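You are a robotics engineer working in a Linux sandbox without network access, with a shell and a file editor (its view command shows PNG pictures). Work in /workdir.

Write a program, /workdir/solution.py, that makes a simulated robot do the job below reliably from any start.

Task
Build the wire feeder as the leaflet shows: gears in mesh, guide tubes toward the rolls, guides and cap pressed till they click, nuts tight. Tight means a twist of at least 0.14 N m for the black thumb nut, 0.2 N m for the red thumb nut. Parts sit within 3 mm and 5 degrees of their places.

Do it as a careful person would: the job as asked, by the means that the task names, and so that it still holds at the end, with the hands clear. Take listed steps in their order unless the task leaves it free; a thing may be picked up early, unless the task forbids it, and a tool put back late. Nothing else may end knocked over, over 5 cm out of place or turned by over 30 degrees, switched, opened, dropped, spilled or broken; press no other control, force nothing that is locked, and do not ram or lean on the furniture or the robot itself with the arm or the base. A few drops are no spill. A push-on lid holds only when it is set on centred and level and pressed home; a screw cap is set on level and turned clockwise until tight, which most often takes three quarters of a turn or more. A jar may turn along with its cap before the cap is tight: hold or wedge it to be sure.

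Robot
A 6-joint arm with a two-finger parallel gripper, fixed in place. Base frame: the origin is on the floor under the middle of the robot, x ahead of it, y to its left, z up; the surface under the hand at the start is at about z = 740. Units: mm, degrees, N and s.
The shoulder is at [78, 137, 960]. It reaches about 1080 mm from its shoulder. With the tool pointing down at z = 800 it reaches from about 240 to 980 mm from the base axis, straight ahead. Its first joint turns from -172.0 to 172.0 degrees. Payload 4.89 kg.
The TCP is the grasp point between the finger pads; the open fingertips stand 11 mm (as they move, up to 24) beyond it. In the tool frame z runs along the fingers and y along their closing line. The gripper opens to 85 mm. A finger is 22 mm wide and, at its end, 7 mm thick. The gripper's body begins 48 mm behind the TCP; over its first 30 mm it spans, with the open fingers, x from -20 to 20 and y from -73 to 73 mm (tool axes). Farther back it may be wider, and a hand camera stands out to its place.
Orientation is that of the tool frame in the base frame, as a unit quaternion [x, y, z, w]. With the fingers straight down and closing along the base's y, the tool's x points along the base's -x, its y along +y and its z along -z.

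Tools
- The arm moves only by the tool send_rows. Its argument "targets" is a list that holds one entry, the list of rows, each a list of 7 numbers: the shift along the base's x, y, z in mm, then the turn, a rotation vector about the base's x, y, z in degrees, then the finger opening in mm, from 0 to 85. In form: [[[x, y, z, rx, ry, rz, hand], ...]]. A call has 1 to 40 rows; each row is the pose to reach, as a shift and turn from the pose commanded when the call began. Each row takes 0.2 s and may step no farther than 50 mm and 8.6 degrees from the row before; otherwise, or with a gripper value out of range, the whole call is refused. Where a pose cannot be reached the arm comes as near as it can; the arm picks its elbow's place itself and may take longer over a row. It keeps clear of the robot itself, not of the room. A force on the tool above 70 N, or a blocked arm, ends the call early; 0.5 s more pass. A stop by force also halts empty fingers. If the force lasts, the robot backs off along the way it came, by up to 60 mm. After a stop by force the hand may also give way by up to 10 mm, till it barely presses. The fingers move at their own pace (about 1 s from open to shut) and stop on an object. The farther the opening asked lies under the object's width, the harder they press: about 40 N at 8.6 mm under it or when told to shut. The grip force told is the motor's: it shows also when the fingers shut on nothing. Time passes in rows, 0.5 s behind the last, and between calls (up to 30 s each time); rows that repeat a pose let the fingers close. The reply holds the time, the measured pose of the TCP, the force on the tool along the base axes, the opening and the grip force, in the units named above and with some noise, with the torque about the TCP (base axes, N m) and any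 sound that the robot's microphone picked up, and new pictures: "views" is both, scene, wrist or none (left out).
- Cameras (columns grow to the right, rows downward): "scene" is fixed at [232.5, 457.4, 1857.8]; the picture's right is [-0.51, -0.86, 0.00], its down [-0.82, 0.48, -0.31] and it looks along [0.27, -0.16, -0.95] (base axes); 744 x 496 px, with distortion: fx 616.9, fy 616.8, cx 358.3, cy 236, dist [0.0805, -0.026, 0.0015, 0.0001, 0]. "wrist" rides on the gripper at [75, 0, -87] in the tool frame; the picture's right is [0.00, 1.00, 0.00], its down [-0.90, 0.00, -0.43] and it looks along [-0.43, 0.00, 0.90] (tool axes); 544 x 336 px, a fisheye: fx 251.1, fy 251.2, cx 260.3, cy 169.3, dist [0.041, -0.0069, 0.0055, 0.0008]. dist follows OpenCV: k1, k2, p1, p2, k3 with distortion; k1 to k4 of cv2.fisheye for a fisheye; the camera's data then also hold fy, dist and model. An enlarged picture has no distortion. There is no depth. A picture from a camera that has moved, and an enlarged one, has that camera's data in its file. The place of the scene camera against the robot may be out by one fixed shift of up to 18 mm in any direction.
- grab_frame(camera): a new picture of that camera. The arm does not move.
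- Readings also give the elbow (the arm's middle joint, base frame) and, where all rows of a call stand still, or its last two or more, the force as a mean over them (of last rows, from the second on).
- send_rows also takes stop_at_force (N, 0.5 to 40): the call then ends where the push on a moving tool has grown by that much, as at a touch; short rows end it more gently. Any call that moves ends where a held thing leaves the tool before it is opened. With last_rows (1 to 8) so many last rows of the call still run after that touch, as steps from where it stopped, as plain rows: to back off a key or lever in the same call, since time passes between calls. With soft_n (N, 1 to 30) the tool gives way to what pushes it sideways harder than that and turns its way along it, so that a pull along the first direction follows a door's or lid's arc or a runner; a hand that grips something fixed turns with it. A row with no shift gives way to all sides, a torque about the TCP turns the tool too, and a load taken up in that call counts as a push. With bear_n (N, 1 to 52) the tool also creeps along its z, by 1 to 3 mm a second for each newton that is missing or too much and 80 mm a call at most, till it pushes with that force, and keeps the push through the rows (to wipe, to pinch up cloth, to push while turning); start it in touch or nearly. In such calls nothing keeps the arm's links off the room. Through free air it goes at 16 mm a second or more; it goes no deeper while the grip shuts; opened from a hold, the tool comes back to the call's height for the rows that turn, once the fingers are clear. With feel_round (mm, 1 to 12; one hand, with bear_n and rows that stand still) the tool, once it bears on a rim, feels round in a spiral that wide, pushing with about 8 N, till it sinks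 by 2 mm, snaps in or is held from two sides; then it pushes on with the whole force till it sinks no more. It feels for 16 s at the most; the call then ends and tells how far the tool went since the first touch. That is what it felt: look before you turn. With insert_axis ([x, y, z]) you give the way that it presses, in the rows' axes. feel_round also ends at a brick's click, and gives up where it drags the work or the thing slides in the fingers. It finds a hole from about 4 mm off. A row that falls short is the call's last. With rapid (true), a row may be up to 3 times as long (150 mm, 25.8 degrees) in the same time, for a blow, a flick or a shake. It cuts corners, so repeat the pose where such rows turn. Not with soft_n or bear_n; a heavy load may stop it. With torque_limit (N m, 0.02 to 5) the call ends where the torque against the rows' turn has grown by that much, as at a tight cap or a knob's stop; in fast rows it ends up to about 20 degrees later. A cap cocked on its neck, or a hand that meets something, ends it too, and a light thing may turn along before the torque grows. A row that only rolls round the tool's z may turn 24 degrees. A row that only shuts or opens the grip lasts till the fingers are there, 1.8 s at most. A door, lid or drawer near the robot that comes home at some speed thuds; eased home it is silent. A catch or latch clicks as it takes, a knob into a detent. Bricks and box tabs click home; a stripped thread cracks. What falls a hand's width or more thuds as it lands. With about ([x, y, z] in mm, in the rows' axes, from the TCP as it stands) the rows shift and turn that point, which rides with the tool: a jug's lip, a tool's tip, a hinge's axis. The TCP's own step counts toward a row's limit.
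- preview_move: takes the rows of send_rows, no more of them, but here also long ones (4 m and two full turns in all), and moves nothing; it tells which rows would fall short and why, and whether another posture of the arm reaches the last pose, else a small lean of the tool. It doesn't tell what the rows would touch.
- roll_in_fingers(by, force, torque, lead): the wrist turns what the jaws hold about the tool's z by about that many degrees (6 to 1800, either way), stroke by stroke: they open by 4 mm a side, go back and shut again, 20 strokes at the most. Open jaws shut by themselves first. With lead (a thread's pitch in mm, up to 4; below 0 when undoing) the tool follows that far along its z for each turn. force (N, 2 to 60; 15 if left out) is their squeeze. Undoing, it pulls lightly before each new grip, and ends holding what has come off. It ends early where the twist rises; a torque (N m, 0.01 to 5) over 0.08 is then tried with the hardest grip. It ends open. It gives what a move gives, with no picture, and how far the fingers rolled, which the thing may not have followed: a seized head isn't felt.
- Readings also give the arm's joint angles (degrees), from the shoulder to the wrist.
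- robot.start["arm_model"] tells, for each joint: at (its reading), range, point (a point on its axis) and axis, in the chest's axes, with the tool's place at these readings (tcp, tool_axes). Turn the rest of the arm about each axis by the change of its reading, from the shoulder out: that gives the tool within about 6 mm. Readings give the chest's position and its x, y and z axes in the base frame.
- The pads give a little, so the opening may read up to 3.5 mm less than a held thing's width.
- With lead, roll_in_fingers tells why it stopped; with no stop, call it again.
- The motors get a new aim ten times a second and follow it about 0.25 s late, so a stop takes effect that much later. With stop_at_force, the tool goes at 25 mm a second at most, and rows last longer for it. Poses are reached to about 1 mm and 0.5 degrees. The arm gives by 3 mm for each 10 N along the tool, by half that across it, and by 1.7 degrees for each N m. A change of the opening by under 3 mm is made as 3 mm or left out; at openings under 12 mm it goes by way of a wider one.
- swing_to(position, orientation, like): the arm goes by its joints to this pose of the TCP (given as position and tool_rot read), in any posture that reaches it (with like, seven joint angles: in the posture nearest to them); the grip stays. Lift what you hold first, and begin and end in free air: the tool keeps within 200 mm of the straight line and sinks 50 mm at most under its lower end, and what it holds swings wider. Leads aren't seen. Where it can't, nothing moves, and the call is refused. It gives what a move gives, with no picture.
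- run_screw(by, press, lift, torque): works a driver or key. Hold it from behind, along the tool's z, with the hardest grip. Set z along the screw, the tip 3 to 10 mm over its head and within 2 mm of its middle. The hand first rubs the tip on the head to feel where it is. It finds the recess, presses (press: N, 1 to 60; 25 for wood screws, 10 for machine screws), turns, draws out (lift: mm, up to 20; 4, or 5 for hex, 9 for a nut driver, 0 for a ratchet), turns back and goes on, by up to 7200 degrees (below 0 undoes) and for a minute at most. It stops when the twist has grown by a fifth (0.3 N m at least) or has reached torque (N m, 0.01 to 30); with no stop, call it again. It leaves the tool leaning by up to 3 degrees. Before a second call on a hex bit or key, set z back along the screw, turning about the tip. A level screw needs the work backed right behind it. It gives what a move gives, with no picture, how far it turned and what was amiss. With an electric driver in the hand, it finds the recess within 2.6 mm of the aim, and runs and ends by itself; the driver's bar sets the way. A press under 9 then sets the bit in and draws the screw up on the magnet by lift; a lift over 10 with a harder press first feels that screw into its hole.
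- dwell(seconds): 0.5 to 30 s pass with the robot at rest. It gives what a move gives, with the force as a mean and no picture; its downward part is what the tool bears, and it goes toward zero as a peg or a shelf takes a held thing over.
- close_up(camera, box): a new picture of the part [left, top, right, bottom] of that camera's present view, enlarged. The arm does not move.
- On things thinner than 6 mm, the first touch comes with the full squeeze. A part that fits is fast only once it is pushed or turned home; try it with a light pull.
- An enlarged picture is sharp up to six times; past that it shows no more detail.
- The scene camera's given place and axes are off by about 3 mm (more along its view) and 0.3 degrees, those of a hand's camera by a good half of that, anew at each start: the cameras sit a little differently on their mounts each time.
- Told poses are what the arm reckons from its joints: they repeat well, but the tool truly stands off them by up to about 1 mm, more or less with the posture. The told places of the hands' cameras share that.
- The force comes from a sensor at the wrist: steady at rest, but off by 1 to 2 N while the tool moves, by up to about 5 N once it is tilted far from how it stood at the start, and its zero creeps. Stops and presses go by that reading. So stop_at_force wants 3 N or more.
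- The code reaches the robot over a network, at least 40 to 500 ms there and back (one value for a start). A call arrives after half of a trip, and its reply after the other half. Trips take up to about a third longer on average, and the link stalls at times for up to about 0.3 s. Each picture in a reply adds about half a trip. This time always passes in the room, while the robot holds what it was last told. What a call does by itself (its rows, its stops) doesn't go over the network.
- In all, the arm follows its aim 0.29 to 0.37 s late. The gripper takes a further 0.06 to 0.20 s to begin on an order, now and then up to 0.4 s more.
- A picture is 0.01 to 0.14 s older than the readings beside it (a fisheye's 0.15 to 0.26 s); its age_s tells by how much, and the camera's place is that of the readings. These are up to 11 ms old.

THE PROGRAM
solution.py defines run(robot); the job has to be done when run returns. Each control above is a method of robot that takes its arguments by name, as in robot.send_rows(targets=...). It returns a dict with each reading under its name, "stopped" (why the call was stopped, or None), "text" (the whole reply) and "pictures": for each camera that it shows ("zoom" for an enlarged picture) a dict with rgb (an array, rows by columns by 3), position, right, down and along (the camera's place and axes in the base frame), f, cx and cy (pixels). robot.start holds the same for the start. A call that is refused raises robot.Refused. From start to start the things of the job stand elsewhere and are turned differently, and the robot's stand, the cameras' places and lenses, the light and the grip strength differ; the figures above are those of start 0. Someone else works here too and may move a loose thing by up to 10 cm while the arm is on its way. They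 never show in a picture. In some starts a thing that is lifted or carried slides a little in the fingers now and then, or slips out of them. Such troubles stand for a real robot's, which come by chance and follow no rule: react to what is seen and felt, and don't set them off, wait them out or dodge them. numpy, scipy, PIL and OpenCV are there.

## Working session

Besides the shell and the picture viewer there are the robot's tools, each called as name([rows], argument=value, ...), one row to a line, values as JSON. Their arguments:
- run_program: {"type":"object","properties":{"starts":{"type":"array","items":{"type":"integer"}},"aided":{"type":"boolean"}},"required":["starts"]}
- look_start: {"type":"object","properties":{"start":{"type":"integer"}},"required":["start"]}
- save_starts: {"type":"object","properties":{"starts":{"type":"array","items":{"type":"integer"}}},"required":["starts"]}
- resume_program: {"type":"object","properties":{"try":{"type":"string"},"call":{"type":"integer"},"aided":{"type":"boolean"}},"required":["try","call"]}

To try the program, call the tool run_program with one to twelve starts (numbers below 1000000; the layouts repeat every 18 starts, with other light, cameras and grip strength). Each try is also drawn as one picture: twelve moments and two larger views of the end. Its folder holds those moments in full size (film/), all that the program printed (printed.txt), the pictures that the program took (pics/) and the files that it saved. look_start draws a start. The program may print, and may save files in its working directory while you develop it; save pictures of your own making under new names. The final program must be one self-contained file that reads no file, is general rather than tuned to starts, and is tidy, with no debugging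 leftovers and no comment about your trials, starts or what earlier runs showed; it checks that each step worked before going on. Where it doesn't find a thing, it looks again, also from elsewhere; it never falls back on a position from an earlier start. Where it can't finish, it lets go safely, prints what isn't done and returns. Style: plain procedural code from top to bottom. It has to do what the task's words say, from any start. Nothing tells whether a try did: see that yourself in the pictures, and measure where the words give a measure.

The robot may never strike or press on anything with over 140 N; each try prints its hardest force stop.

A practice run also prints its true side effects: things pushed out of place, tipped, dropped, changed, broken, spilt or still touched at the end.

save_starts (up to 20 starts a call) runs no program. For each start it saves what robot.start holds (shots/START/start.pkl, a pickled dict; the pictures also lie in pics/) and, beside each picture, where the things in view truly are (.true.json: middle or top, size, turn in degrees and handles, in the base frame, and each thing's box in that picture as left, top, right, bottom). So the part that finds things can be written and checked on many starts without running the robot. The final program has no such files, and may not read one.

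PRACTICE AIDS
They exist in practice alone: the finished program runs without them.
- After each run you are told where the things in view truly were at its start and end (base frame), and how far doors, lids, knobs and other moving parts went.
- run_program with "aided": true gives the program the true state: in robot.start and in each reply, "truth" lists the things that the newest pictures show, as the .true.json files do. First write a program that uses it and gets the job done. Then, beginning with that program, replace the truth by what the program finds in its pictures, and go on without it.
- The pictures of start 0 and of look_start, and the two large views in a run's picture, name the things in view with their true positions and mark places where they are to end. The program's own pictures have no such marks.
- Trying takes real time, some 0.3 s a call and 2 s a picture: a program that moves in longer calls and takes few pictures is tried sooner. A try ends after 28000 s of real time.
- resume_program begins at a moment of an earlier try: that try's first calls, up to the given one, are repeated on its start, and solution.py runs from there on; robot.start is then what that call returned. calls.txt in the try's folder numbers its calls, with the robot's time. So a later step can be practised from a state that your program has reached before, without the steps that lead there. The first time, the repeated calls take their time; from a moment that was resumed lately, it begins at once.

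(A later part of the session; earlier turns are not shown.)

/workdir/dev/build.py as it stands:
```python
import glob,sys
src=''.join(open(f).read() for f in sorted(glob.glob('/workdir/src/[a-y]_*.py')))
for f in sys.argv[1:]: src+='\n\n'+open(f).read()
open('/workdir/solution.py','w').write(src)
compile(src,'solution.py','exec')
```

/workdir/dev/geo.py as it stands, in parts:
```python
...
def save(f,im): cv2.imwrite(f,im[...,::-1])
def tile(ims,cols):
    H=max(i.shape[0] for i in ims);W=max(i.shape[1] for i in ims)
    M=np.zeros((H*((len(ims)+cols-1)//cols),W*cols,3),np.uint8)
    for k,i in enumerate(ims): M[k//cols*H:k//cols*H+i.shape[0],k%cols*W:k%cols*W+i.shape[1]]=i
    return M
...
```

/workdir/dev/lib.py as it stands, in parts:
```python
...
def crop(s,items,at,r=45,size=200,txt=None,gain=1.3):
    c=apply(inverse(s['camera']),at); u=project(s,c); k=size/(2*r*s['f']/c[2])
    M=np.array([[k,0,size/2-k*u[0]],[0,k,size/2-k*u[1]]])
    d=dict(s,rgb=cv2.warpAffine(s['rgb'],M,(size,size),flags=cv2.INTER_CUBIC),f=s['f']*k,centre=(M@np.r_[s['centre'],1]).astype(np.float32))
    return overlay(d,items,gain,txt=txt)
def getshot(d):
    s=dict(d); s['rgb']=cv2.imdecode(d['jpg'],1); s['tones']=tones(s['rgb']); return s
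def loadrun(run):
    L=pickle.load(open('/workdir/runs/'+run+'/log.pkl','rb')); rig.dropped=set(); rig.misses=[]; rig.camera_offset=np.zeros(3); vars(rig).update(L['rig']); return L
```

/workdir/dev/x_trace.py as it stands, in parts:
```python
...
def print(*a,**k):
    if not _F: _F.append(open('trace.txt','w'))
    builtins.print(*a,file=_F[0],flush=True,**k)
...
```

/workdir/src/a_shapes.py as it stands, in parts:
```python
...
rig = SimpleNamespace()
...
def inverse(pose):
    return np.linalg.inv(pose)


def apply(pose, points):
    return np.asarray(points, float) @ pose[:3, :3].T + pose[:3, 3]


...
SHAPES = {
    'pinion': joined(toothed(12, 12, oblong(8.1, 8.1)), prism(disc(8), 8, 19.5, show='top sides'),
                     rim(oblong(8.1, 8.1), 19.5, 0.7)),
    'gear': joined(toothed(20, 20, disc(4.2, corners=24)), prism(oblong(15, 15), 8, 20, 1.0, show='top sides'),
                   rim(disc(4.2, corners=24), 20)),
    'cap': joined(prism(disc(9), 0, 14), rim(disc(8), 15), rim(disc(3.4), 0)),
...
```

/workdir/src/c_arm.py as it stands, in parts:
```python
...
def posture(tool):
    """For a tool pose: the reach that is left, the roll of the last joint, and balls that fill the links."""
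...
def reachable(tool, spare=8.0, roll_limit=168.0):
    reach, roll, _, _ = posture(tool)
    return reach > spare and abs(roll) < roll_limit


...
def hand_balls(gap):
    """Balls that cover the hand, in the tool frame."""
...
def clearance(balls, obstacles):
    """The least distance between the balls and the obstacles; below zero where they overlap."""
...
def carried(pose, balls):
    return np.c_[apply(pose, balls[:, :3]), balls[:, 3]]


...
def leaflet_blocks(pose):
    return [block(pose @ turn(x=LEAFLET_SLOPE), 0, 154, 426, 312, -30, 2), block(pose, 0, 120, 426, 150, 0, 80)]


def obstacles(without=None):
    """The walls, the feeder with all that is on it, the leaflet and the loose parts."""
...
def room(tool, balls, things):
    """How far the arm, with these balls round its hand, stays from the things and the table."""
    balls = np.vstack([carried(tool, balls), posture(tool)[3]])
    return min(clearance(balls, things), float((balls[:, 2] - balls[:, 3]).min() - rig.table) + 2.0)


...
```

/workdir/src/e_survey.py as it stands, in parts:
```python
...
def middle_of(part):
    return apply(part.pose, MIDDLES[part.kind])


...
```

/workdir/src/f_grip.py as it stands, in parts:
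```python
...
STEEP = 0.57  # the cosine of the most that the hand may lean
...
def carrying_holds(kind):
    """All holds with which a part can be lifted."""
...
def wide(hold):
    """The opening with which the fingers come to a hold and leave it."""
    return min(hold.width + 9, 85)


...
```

```bash
cd /workdir; tail -n 16 runs/031_start9/trace.txt | cut -c1-200; for s in 6 9 11 13; do echo == $s; grep -E 'FAKE|any_pose|assemble' runs/031_start$s/trace.txt | sed -E 's/.*FAKE DROP ([a-z ]*) P.*/\n\1:/; s/.*any_pose.*share=([0-9.]*).*cpu([0-9]*)/ \1(\2s)/; s/.*any_pose  -> None.*/ None/; s/^#([0-9]*).*assemble  -> (\w*).*/ #\1 \2;/' | tr -d '\n' | cut -c1-900; echo; done
```

```text
#760 t1840  pick  -> True 
    grip change [0.0 -0.1 0.5] [-0.0 -0.0 -0.0] shares 0.90 0.90 0.85 gap 26.0 N 38.8 
   #765 send_rows {'stop_at_force': 4.0} [-207.1 -118.8 -31.5] F [1.8, 0.2, -1.6] M [-0.11, -0.09, -0.06] gap 26.0 | stopped in row 8: force
#767 t1853  set_down  -> True 
#767 t1853  locate (black nut) -> <kind=black nut pose=P(617.3 517.5 751.5|4.0 91.1 -27.4) share=1.00 close=True> 
#767 t1853  plan_moving  -> (<width=26 risk=6.75>,P(624.8 514.8 738.7|0.0 0.0 -20.0)) 
#772 t1865  pick  -> True 
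    grip change [-0.0 -0.3 -1.5] [0.0 0.0 -0.0] shares 0.85 0.85 0.84 gap 25.5 N 38.9 
   #776 send_rows {'stop_at_force': 4.0} [-201.6 -111.1 -24.5] F [2.5, -0.2, -1.2] M [0.02, 0.03, 0.03] gap 25.5 | stopped in row 7: force
#778 t1876  set_down  -> True 
#778 t1876  locate (black nut) -> <kind=black nut pose=P(624.8 514.8 738.7|0.0 0.0 -20.0) share=1.00 close=True> 
#783 t1886  pick  -> True 
    plate P(0.1 -0.2 0.0|0.0 0.0 0.1) share 0.98
    grip change [-0.0 0.1 -0.3] [0.0 -0.0 0.0] shares 0.92 0.92 0.92 gap 25.5 N 38.4 
   #788 send_rows {'stop_at_force': 4.0} [29.8 -31.2 58.8] F [0.4, 0.3, -0.5] M [-0.04, 0.12, 0.01] gap 25.5 | stopped in row 5: force
   #789 send_rows {'torque_limit': 0.1} [30.0 -31.3 58.5] F [1.2, -0.9, 1.9] M [0.11, 0.22, 0.03] gap 25.5 | 
== 6
pinion: 0.90(19s) #86 True;gear: 0.81(29s) #149 True;gear: 0.88(29s) #201 True;cap: 0.85(5s) #255 True;inlet guide: 0.30(71s) 0.86(72s) #340 True;centre guide: 0.96(35s) #403 True;outlet guide: 0.86(74s) #489 True;roll: 0.92(20s) #541 True;roll: 0.86(20s) #592 True;black nut: #678 True; 0.80(7s)black nut: 0.28(6s) #817 True;arm: 0.79(119s) #868 True;arm: 0.77(120s) #942 True;red nut: 0.89(8s) #1024 True;red nut: 0.82(7s) 0.85(7s) #1129 True;

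== 9
pinion: 0.90(20s) #83 True;gear: 0.94(27s) #150 True;gear: 0.85(30s) #204 True;cap: 0.83(5s) #281 True;inlet guide: #340 True;centre guide: #401 True;outlet guide: 0.84(72s) #491 True;roll: 0.42(20s) #535 True; 0.87(17s)roll: 0.91(21s) #627 True;black nut: 0.81(7s) #731 True;black nut: 0.81(6s)

== 11
pinion: 0.94(20s) #91 True;gear: 0.88(29s) #143 True;gear: 0.89(30s) #196 True;cap: 0.87(6s) #248 True;inlet guide: 0.38(71s) 0.95(72s) #361 True;centre guide: 0.29(34s) 0.93(35s) 0.95(35s) 0.97(29s) 0.96(36s) 0.98(34s) 0.94(35s) 0.97(35s) 0.96(34s) 0.98(34s) 0.93(32s) #511 False;

== 13
pinion: 0.40(20s) 0.44(19s) 0.82(19s) 0.74(20s) 0.80(19s) 0.75(19s) 0.78(19s) 0.77(20s) 0.80(20s) #257 False;
```

```bash
cd /workdir; tail -n 14 runs/031_start11/trace.txt | cut -c1-190; echo; grep -A32 FAKE runs/031_start13/trace.txt | cut -c1-170 | tail -n 22; tail -n 5 runs/031_start9/calls.txt; cat > dev/t28.py <<'E'
from lib import *
ims=[]
for a in sys.argv[1:]:
    run,idx=a.split(':'); L=loadrun(run); S={d['call']:d for d in L['log']}
    for i in map(int,idx.split(',')):
        kind,point,calls,r,fitted,loose,plate=L['studies'][i]
        for c in calls[:int(os.environ.get('N',2))]:
            s=getshot(S[c]); ims.append(crop(s,[(SHAPES[kind],r.pose)] if r and c==calls[0] else [],point,45,int(os.environ.get('SZ',240)),'%s %d %.2f'%(run[-4:],i,r.share if r else 0)))
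save('pics/v.png',tile(ims,6))
E
python3 dev/t28.py 031_start11:4,6,7 031_start13:0,1,2 031_start6:4,11 031_start9:5
```

```text
#482 t1408  plan_moving  -> None 
#492 t1458    any_pose  -> <kind=centre guide pose=P(749.2 276.6 750.0|-102.4 -66.7 124.0) share=0.96 close=True> cpu34
#492 t1458   inspect (<kind=centre guide pose=P(749.2 276.7 750.7|-102.8 -67.6 122.4) share=0.97 close=False>) -> None cpu38
#492 t1458  locate (centre guide) -> <kind=centre guide pose=P(749.2 276.6 750.0|-102.4 -66.7 124.0) share=0.96 close=True> cpu38
#492 t1458  plan_moving  -> None 
#501 t1506    any_pose  -> <kind=centre guide pose=P(749.1 276.7 750.3|-102.5 -67.8 122.5) share=0.98 close=True> cpu34
#501 t1506   inspect (<kind=centre guide pose=P(749.2 276.6 750.0|-102.4 -66.7 124.0) share=0.96 close=False>) -> None cpu37
#501 t1506  locate (centre guide) -> <kind=centre guide pose=P(749.1 276.7 750.3|-102.5 -67.8 122.5) share=0.98 close=True> cpu37
#501 t1506  plan_moving  -> None 
#511 t1557    any_pose  -> <kind=centre guide pose=P(749.2 276.6 749.9|-102.0 -67.3 123.5) share=0.93 close=True> cpu32
#511 t1557   inspect (<kind=centre guide pose=P(749.1 276.7 750.3|-102.5 -67.8 122.5) share=0.98 close=False>) -> None cpu35
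#511 t1557  locate (centre guide) -> <kind=centre guide pose=P(749.2 276.6 749.9|-102.0 -67.3 123.5) share=0.93 close=True> cpu35
#511 t1557  plan_moving  -> None 
#511 t1557 assemble  -> False cpu447

#82 t322   inspect (<kind=black nut pose=P(863.0 35.6 738.4|0.0 0.0 0.0) share=0.91 close=False>) -> None 
#90 t372   survey  -> None cpu67
#92 t406   inspect (<kind=pinion pose=P(757.4 274.2 751.9|-119.7 -17.3 120.1) share=0.78 close=False>) -> None cpu3
#96 t421   look_round  -> None cpu29
#98 t447   inspect (<kind=pinion pose=P(696.2 43.3 738.4|0.0 0.0 72.7) share=0.40 close=False>) -> None 
#108 t476    any_pose  -> <kind=pinion pose=P(832.3 210.4 756.0|27.6 113.5 0.2) share=0.82 close=True> cpu19
#108 t476   inspect (<kind=black nut pose=P(841.4 213.5 738.4|0.0 0.0 0.0) share=0.61 close=False>) -> None cpu26
#108 t476  locate (pinion) -> <kind=pinion pose=P(832.3 210.4 756.0|27.6 113.5 0.2) share=0.82 close=True> cpu229
#108 t476  plan_moving  -> (<width=28 risk=9.00>,P(789.3 77.7 751.9|-36.5 88.2 58.1)) 
#114 t510  pick  -> True 
    grip change [-0.0 0.3 1.5] [-0.0 0.0 0.4] shares 0.94 0.94 0.93 gap 26.9 N 43.7 
   #118 send_rows {'stop_at_force': 4.0} [193.3 113.1 -30.3] F [-0.4, 2.6, 1.4] M [-0.34, -0.07, -0.11] gap 26.9 | stopped in row 8: force
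#120 t522  set_down  -> True 
#120 t522  locate (pinion) -> <kind=pinion pose=P(789.3 77.7 751.9|-36.5 88.2 58.1) share=1.00 close=True> 
#120 t522  plan_moving  -> (<width=16 risk=6.75>,P(794.3 86.4 738.4|0.0 0.0 60.0)) 
#122 t526  pick  -> False 
#131 t554    any_pose  -> <kind=pinion pose=P(793.2 83.6 755.5|-108.3 44.0 -8.7) share=0.74 close=True> cpu20
#131 t554   inspect (<kind=pinion pose=P(789.3 77.7 751.9|-36.5 88.2 58.1) share=1.00 close=False>) -> None cpu30
#131 t554  locate (pinion) -> <kind=pinion pose=P(793.2 83.6 755.5|-108.3 44.0 -8.7) share=0.74 close=True> cpu30
#131 t554  plan_moving  -> (<width=28 risk=9.00>,P(789.3 77.7 751.9|-83.3 34.5 -11.8)) 
#136 t586  pick  -> True 
    grip change [0.0 0.0 0.1] [0.0 -0.0 0.0] shares 0.88 0.88 0.97 gap 26.9 N 44.0 
820 1998.1 s send_rows
821 2002.6 s send_rows
822 2006.7 s send_rows
823 2010.9 s send_rows
824 2015.5 s send_rows
```

View /workdir/pics/v.png

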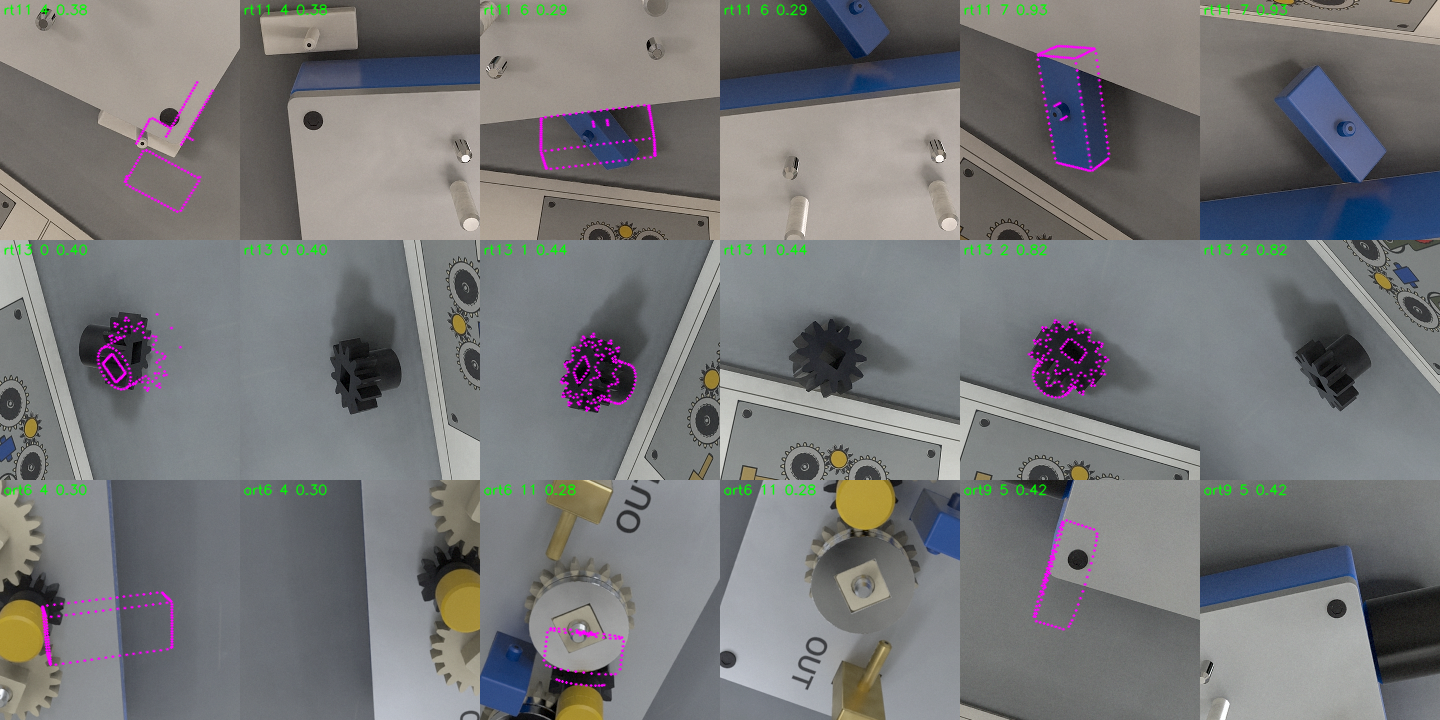

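```bash
cd /workdir; cat > dev/x_e2.py <<'E'
def run(robot):
    builtins.print(robot.start['text'][:700])
E
python3 dev/build.py dev/x_trace.py dev/x_e2.py; cat > dev/t29.py <<'E'
from lib import *
L=loadrun('031_start11'); vars(rig).update(pickle.loads(L['states'][max(L['states'])]))
kind,point,calls,part,fitted,loose,plate=L['studies'][-1]
rig.loose=[p for p in loose if p.kind!=kind]; print(apply(inverse(rig.plate),middle_of(part)),(inverse(rig.plate)@part.pose)[:3,:3],(inverse(rig.plate)@rig.leaflet)[:3,3])
R=[]
for h in carrying_holds(kind):
    T=part.pose@h.tool
    if T[2,2]<-STEEP and reachable(T):
        B=np.vstack([carried(T,hand_balls(wide(h))),posture(T)[3]]); O=obstacles()
        R.append((room(T,hand_balls(wide(h)),O),clearance(B,O[2:3]),clearance(B,leaflet_blocks(rig.leaflet)),(B[:,2]-B[:,3]).min()-rig.table,h.width,h.risk,np.degrees(np.arccos(-T[2,2])),T[2,1]))
print(np.array(sorted(R)[::-1][:8]))
E
python3 dev/t29.py
```

```text
[ -1.63 105.68 -48.24] [[-0.53  0.69  0.49]
 [-0.31  0.38 -0.87]
 [-0.79 -0.61  0.02]] [-121.15  179.97  -59.15]
[[-0.29 -0.29  3.03 -1.8  18.   12.   46.27 -0.61]
 [-1.67 -1.67  2.03 -3.18 18.   10.29 46.27 -0.61]
 [-1.82 -1.82  8.72 -0.25 18.   12.   39.93  0.61]
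 [-2.25 -2.25  7.82 -1.78 18.   10.29 39.93  0.61]
 [-2.31  7.76 -2.31 -0.43 18.   12.   39.93  0.61]
 [-2.48 -2.48  6.54 -4.08 18.    9.   39.93  0.61]
 [-2.84  6.69 -2.84 -1.96 18.   10.29 39.93  0.61]
 [-3.41  5.26 -3.41 -4.26 18.    9.   39.93  0.61]]
```

resume_program(try="031_start9", call=824)

```text
start 9: the program ran to its end; ended at 2016 s after 0 calls; force stops 0; side effects: feeder nut is still touched; picture: runs/032_start9/film.png
truly, at the start (base frame, mm): black pinion middle [853.0, 343.0, 750.0], turned 143.0 degrees; cream gear middle [643.0, 509.0, 750.0], turned -6.0 degrees; steel feed roll middle [507.0, 152.0, 746.0], turned -118.0 degrees; green pressure arm middle [864.0, -138.0, 753.0], turned -85.0 degrees; cream gear middle [577.0, 416.0, 750.0], turned 168.0 degrees; steel feed roll middle [853.0, 199.0, 746.0], turned -110.0 degrees; green pressure arm middle [913.0, 73.0, 753.0], turned -11.0 degrees; black thumb nut middle [639.0, -6.0, 748.0], turned 149.0 degrees; red thumb nut middle [636.0, 127.0, 748.0], turned -57.0 degrees; black thumb nut middle [689.0, -67.0, 748.0], turned 81.0 degrees; red thumb nut middle [733.0, -150.0, 748.0], turned 151.0 degrees; white inlet guide middle [675.0, 579.0, 749.0], turned -133.0 degrees; blue centre guide middle [771.0, 746.0, 749.0], turned -78.0 degrees; brass outlet guide middle [754.0, 638.0, 749.0], turned -138.0 degrees; yellow shaft cap middle [861.0, 575.0, 747.0], turned -137.0 degrees; wire feeder body middle [725.0, 292.0, 783.0], turned -90.0 degrees
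truly, at the end (base frame, mm): black pinion middle [680.0, 315.0, 810.0], turned -177.0 degrees; cream gear middle [693.0, 285.0, 810.0], turned -44.0 degrees; steel feed roll middle [693.0, 345.0, 814.0], turned -46.0 degrees; green pressure arm middle [864.0, -138.0, 753.0], turned -85.0 degrees; cream gear middle [693.0, 345.0, 810.0], turned 44.0 degrees; steel feed roll middle [693.0, 284.0, 814.0], turned 46.0 degrees; green pressure arm middle [913.0, 73.0, 753.0], turned -11.0 degrees; black thumb nut middle [693.0, 345.0, 829.0], turned -165.0 degrees; red thumb nut middle [636.0, 127.0, 748.0], turned -57.0 degrees; black thumb nut middle [693.0, 285.0, 829.0], turned -144.0 degrees; red thumb nut middle [733.0, -150.0, 748.0], turned 151.0 degrees; white inlet guide middle [712.0, 382.0, 812.0], turned -91.0 degrees; blue centre guide middle [712.0, 315.0, 812.0], turned 89.0 degrees; brass outlet guide middle [712.0, 248.0, 812.0], turned -90.0 degrees; yellow shaft cap middle [680.0, 315.0, 827.0], turned -167.0 degrees; wire feeder body middle [724.0, 292.0, 783.0], turned -90.0 degrees
t: 2015.5
position: [694.9, 284.5, 854.7]
tool_rot: [0.992, -0.125, -0.001, 0.0]
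contact_force: [0.6, -2.4, -0.3]
mean force: [1.05, -1.42, -0.46]
moment: [0.07, 0.15, 0.0]
finger_gap: 25.5
grip_force: 39.0
joint angles: [13.0, 36.1, 0.0, 85.7, 121.7, 90.0, -152.7]
elbow: [301.9, 63.1, 1303.9]
joints allow a turn about the tool's z of: [320.0, -20.0]
chest position: [0.0, -0.1, 960.0]
chest axes: [[1.0, 0.0, 0.0], [0.0, 1.0, 0.0], [0.0, 0.0, 1.0]]
```

```bash
cd /workdir && ls && ls src dev runs && wc -l src/*.py && cat src/a_shapes.py
```

```text
dev
pics
runs
shots
solution.py
src
start0
dev:
ba.npy
ba.py
ba14.npy
ba14.py
base.py
build.py
geo.py
lib.py
mont.py
quiet.txt
resume.py
show.py
t1.py
t10.py
t11.py
t12.py
t13.py
t14.py
t15.py
t16.py
t17.py
t18.py
t19.py
t2.py
t20.py
t21.py
t22.py
t23.py
t24.py
t25.py
t26.py
t27.py
t28.py
t29.py
t3.py
t4.py
t5.py
t6.py
v1.py
x2.py
x_drop.py
x_e1.py
x_e2.py
x_main.py
x_opt.py
x_r1.py
x_r2.py
x_r3.py
x_r4.py
x_state.py
x_survey.py
x_trace.py

runs:
002_start0
003_start0
004_start0
005_start0
006_start14
007_start9
008_start9
009_start3
009_start9
010_start19
010_start25
010_start30
010_start33
011_start4
012_start4
013_start4
014_start4
015_start4
016_start4
017_start4
018_start4
019_start4
020_start4
021_start4
022_start15
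022_start4
023_start1
023_start15
024_start15
025_start20
025_start23
025_start28
025_start4
025_start7
025_start9
026_start23
027_start23
027_start7
028_start0
028_start11
028_start12
028_start13
028_start14
028_start16
028_start17
028_start21
028_start28
028_start6
028_start8
028_start9
029_start16
030_start16
031_start11
031_start13
031_start6
031_start9
032_start9

src:
a_shapes.py
b_fit.py
c_arm.py
d_look.py
e_survey.py
f_grip.py
g_seat.py
  270 src/a_shapes.py
  157 src/b_fit.py
  326 src/c_arm.py
  115 src/d_look.py
  308 src/e_survey.py
  284 src/f_grip.py
  244 src/g_seat.py
 1704 total
"""Assembles the wire feeder in the leaflet's order.

Poses are 4x4 matrices in the base frame, in mm and degrees. Every part is found by fitting
a small edge model to pictures of the hand camera: on the table, in the fingers and in its seat.
"""
from functools import cache
from types import SimpleNamespace

import cv2
import numpy as np
from scipy.spatial import ConvexHull
from scipy.spatial.transform import Rotation

TABLE = 740.0
PLATE_HEIGHT = 59.0
LEFT_WALL, BACK_WALL = 630.0, 458.0  # from the feeder, which stands in the middle of a bench in a corner of the room

rig = SimpleNamespace()


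# ---------------------------------------------------------------- poses

def shift(x=0.0, y=0.0, z=0.0):
    pose = np.eye(4)
    pose[:3, 3] = x, y, z
    return pose


def turn(x=0.0, y=0.0, z=0.0):
    """The pose that turns by this rotation vector."""
    pose = np.eye(4)
    pose[:3, :3] = Rotation.from_rotvec([x, y, z], degrees=True).as_matrix()
    return pose


def rotvec(pose):
    return Rotation.from_matrix(pose[:3, :3]).as_rotvec(degrees=True)


def inverse(pose):
    return np.linalg.inv(pose)


def apply(pose, points):
    return np.asarray(points, float) @ pose[:3, :3].T + pose[:3, 3]


def nudged(pose, step):
    """The pose shifted by step[:3] and turned in place by step[3:], both in its parent's axes."""
    result = turn(*step[3:]) @ pose
    result[:3, 3] = pose[:3, 3] + step[:3]
    return result


def difference(pose, other):
    """The step that nudges the other pose to this one."""
    return np.r_[pose[:3, 3] - other[:3, 3], rotvec(pose @ inverse(other))]


def heading(vector):
    return np.degrees(np.arctan2(vector[1], vector[0]))


def wrap(angle, period=360.0):
    return (angle + period / 2) % period - period / 2


def angle_between(a, b):
    return np.degrees(np.arccos(np.clip(np.dot(a, b), -1, 1)))


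def length(vector):
    return float(np.linalg.norm(vector))


DOWN = turn(y=180)


# ---------------------------------------------------------------- shapes

def disc(radius, x=0.0, y=0.0, corners=32):
    angles = np.linspace(0, 2 * np.pi, corners, endpoint=False)
    return np.c_[x + radius * np.cos(angles), y + radius * np.sin(angles)]


def oblong(width, depth, x=0.0, y=0.0):
    return np.array([[-1, -1], [1, -1], [1, 1], [-1, 1]]) * [width / 2, depth / 2] + [x, y]


def teeth(count, pitch_radius):
    tooth = np.array([[-2.6, -1.55, 0], [0, -1.3, 0], [2, -0.55, 0], [2, 0.55, 0], [0, 1.3, 0], [-2.6, 1.55, 0]])
    tooth[:, 0] += pitch_radius
    return np.vstack([apply(turn(z=360 * k / count), tooth)[:, :2] for k in range(count)])


def edge_points(start, end, spacing, faces=np.zeros(6)):
    """Rows of point, direction and, for an edge that shows only in outline, its two faces' normals."""
    size = length(end - start)
    count = max(1, int(size / spacing))
    along = (np.arange(count) + 0.7) / (count + 0.4)
    return np.c_[start + along[:, None] * (end - start), np.tile(np.r_[(end - start) / size, faces], (count, 1))]


def rim(outline, z, spacing=1.5):
    """A closed flat edge that hides nothing."""
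    corners = np.c_[outline, np.full(len(outline), z)]
    edges = [edge_points(a, b, spacing) for a, b in zip(corners, np.roll(corners, -1, 0))]
    return {'edges': np.vstack(edges), 'solids': []}


def prism(outline, bottom, top, spacing=1.5, show='bottom top sides'):
    """A convex upright solid with those of its edges that are named in show."""
    sides = np.roll(outline, -1, 0) - outline
    normals = np.c_[sides[:, 1], -sides[:, 0], np.zeros(len(sides))] / np.hypot(*sides.T)[:, None]
    planes = np.r_[np.c_[normals, -(normals[:, :2] * outline).sum(1)], [[0, 0, 1, -top], [0, 0, -1, bottom]]]
    edges = [np.zeros((0, 12))]
    edges += [rim(outline, z, spacing)['edges'] for name, z in (('bottom', bottom), ('top', top)) if name in show]
    if 'sides' in show:
        for corner, before, after in zip(outline, np.roll(normals, 1, 0), normals):
            faces = np.r_[before, after] if before @ after > 0.5 else np.zeros(6)
            edges.append(edge_points(np.r_[corner, bottom], np.r_[corner, top], spacing, faces))
    return {'edges': np.vstack(edges), 'solids': [planes]}


def moved(shape, pose):
    edges = (shape['edges'].reshape(-1, 4, 3) @ pose[:3, :3].T).reshape(-1, 12)
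    edges[:, :3] += pose[:3, 3]
    back = inverse(pose)
    return {'edges': edges, 'solids': [planes @ back for planes in shape['solids']]}


def joined(*shapes):
    return {'edges': np.vstack([shape['edges'] for shape in shapes]),
            'solids': [planes for shape in shapes for planes in shape['solids']]}


def unhidden(points, eye, solids, margin):
    """Which of the points an eye sees past the solids, when these are grown by the margin."""
    seen = np.ones(len(points), bool)
    for planes in solids:
        outside = points @ planes[:, :3].T + planes[:, 3] - margin
        rate = (eye - points) @ planes[:, :3].T + 1e-9
        crossing = -outside / rate
        seen &= np.where(rate < 0, crossing, 0).max(1).clip(0) >= np.where(rate > 0, crossing, 1).min(1)
    return seen


def visible_edges(shape, eye, screens=()):
    """The edge points that an eye sees past the shape's own solids and the screens."""
    edges = shape['edges']
    rays = eye - edges[:, :3]
    edges = edges[(rays * edges[:, 6:9]).sum(1) * (rays * edges[:, 9:12]).sum(1) <= 0]
    edges = edges[unhidden(edges[:, :3], eye, shape['solids'], -0.2)]
    return edges[unhidden(edges[:, :3], eye, screens, 0.8), :6]


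# ---------------------------------------------------------------- the kit
# A part's origin is the middle of its foot (an arm's: the foot of its stud hole), with z up.
# The plate's origin is the middle of its top, with x toward OUT and y toward the studs.

DRIVE = (0.0, -43.9)
SHAFTS = ((-30.0, -31.1), (30.0, -31.1))
STUDS = ((-30.0, 33.45), (30.0, 33.45))
SOCKETS = ((-78.0, -12.5), (0.0, -12.5), (78.0, -12.5))
PIN_BEHIND_STUD = 20.0
POST_HEIGHT = 28.0

PLATE = joined(
    rim(oblong(200, 155), 0, 8),
    *[rim(disc(4, x, y, 16), 0.3) for x in (-90, 90) for y in (-67.5, 67.5)],
    *[rim(oblong(12.6, 18.6, *at), 0) for at in SOCKETS],
    *[prism(disc(4.5, *at, 8), 0, POST_HEIGHT, show='') for at in (DRIVE, *SHAFTS, *STUDS)])
BODY = joined(prism(oblong(200, 155), -PLATE_HEIGHT, 0, show=''), prism(oblong(48, 46, 123, 35), -52, -5, show=''),
              prism(oblong(110, 116, 0, 2), 0, 38, show=''), prism(oblong(170, 20, 0, -12.5), 0, 38, show=''))

LEAFLET_SLOPE = 60.0
LEAFLET = joined(moved(prism(oblong(420, 304, 0, 152), -1, 0, 10, show='top'), shift(z=1) @ turn(x=LEAFLET_SLOPE)),
                 prism(oblong(420, 200, 0, 150), 0, 1, show=''))


def toothed(count, pitch_radius, bore):
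    return joined(rim(teeth(count, pitch_radius), 8), rim(teeth(count, pitch_radius), 0), rim(bore, 0),
                  prism(disc(pitch_radius - 2.6), 0, 8, show=''), prism(disc(pitch_radius + 2.6), 0.3, 0.9, show=''))


def tube(start, end):
    return moved(prism(disc(2.75, corners=16), start, end, 1.0, 'sides'), shift(z=24) @ turn(y=90))


def guide_block(spacing, show):
    """The 12 x 18 x 44 block of a guide, less what its bevels take off the outline."""
    return prism(oblong(11.6, 17.6), 0.2, 43.8, spacing, show)


def guide_shape(tube_from, tube_to):
    return joined(guide_block(1.0, 'bottom top'), guide_block(2.5, 'sides'), tube(tube_from, tube_to))


def guide_twins(tube_from, tube_to):
    details = [guide_block(0.7, 'bottom top'), joined(guide_block(1.0, ''), tube(tube_from, tube_to))]
    return details, [np.eye(4), shift(z=44) @ turn(x=180), shift(z=48) @ turn(x=180)]


def nut_shape(bore):
    return joined(prism(disc(12.8), 4.5, 16), prism(disc(8.5), 0, 4.5, show='bottom'),
                  rim(disc(bore, corners=24), 16), rim(disc(bore, corners=24), 0))


SHAPES = {
    'pinion': joined(toothed(12, 12, oblong(8.1, 8.1)), prism(disc(8), 8, 19.5, show='top sides'),
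                     rim(oblong(8.1, 8.1), 19.5, 0.7)),
    'gear': joined(toothed(20, 20, disc(4.2, corners=24)), prism(oblong(15, 15), 8, 20, 1.0, show='top sides'),
                   rim(disc(4.2, corners=24), 20)),
    'cap': joined(prism(disc(9), 0, 14), rim(disc(8), 15), rim(disc(3.4), 0)),
    'inlet guide': guide_shape(6, 27),
    'centre guide': guide_shape(-10, 10),
    'outlet guide': guide_shape(6, 27),
    'roll': joined(prism(disc(18.5, corners=48), 0, 12), *[rim(oblong(15.8, 15.8), z, 1.2) for z in (0, 12)]),
    'black nut': nut_shape(3.2),
    'red nut': nut_shape(4.3),
    'arm': joined(prism(oblong(30, 47.6, 0, 5.7), 0, 21.5), prism(oblong(18, 26.6, 0, -26.8), 21.5, 25.5, show='top'),
                  prism(disc(13, 0, -33), 10.7, 20.7, show='bottom sides'), rim(disc(4.4, corners=24), 21.5),
                  rim(disc(3.4, 0, PIN_BEHIND_STUD, 20), 21.5), rim(disc(4.3, 0, -33, 16), 26.2)),
}

# The details that tell apart those poses of a part that give nearly the same picture, and these poses.
TWINS = {
    'pinion': ([rim(oblong(8.1, 8.1), 19.5, 0.7)], [turn(z=angle) for angle in range(0, 90, 30)]),
    'gear': ([prism(oblong(15, 15), 8, 20, 1.0)], [turn(z=angle) for angle in range(0, 90, 18)]),
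    'inlet guide': guide_twins(6, 27),
    'centre guide': guide_twins(-10, 10),
    'outlet guide': guide_twins(6, 27),
}

# After how many degrees round its z a part looks the same again; 0 for a round one.
PERIODS = {'pinion': 90, 'gear': 90, 'cap': 0, 'inlet guide': 360, 'centre guide': 180, 'outlet guide': 360,
           'roll': 90, 'black nut': 0, 'red nut': 0, 'arm': 360}

MIDDLES = {'pinion': (0, 0, 10), 'gear': (0, 0, 10), 'cap': (0, 0, 7.5), 'inlet guide': (0, 0, 22),
           'centre guide': (0, 0, 22), 'outlet guide': (0, 0, 22), 'roll': (0, 0, 6), 'black nut': (0, 0, 8),
           'red nut': (0, 0, 8), 'arm': (0, -8, 13)}

# The ways in which a part can rest on a level face: its tilt from upright, and those of its sides that may be down.
ROUND_STANCES = {0: [0], 180: [0], 90: range(0, 360, 15)}
TUBE_STANCES = {0: [0], 90: [90, 270, 180], 180: [0], 46: [0], 140: [0]}
STANCES = {'pinion': {0: [0], 180: [0], 117: range(0, 360, 30), 90: range(15, 360, 30)},
           'gear': {0: [0], 180: [0], 140: range(0, 360, 90), 90: range(9, 360, 18)},
           'inlet guide': TUBE_STANCES, 'outlet guide': TUBE_STANCES,
           'centre guide': {0: [0], 90: [90, 270, 28, 152, 208, 332], 180: [0]},
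           'cap': ROUND_STANCES, 'roll': ROUND_STANCES, 'black nut': ROUND_STANCES, 'red nut': ROUND_STANCES,
           'arm': {0: [0], 175: [90], 90: [0, 180, 90]}}

# The kinds that a tint points to, with its logarithmic ranges, against the table, of lightness,
# of red over green and of blue over green.
TINTS = [
    (['cap'], (-0.6, 2), (0.05, 0.5), (-4, -0.9)),
    (['red nut'], (-2, 1), (0.5, 3), (-0.6, 0.3)),
    (['centre guide'], (-2, 1), (-2, -0.22), (0.3, 2)),
    (['outlet guide'], (-1.2, 1), (0.07, 0.35), (-0.85, -0.33)),
    (['gear'], (0.1, 2), (0.03, 0.2), (-0.33, -0.12)),
    (['inlet guide'], (0.35, 2), (-0.1, 0.1), (-0.11, 0.1)),
    (['arm'], (-1, 0.25), (-0.15, 0.04), (-0.45, -0.11)),
    (['pinion', 'black nut', 'roll'], (-4, -0.5), (-0.2, 0.2), (-0.15, 0.2)),
    (['pinion', 'black nut', 'roll'], (-4, -0.4), (-0.2, 0.2), (-0.15, 0.2)),
    (['roll'], (-4, -0.22), (-0.1, 0.15), (-0.25, 0.1)),
]

# The logarithms of red over green and of blue over green, against the table, of the parts that are not grey.
HUES = {'gear': (0.07, -0.17), 'cap': (0.21, -1.11), 'centre guide': (-0.43, 0.59), 'outlet guide': (0.14, -0.45),
        'arm': (-0.02, -0.21), 'red nut': (1.02, -0.07)}
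```

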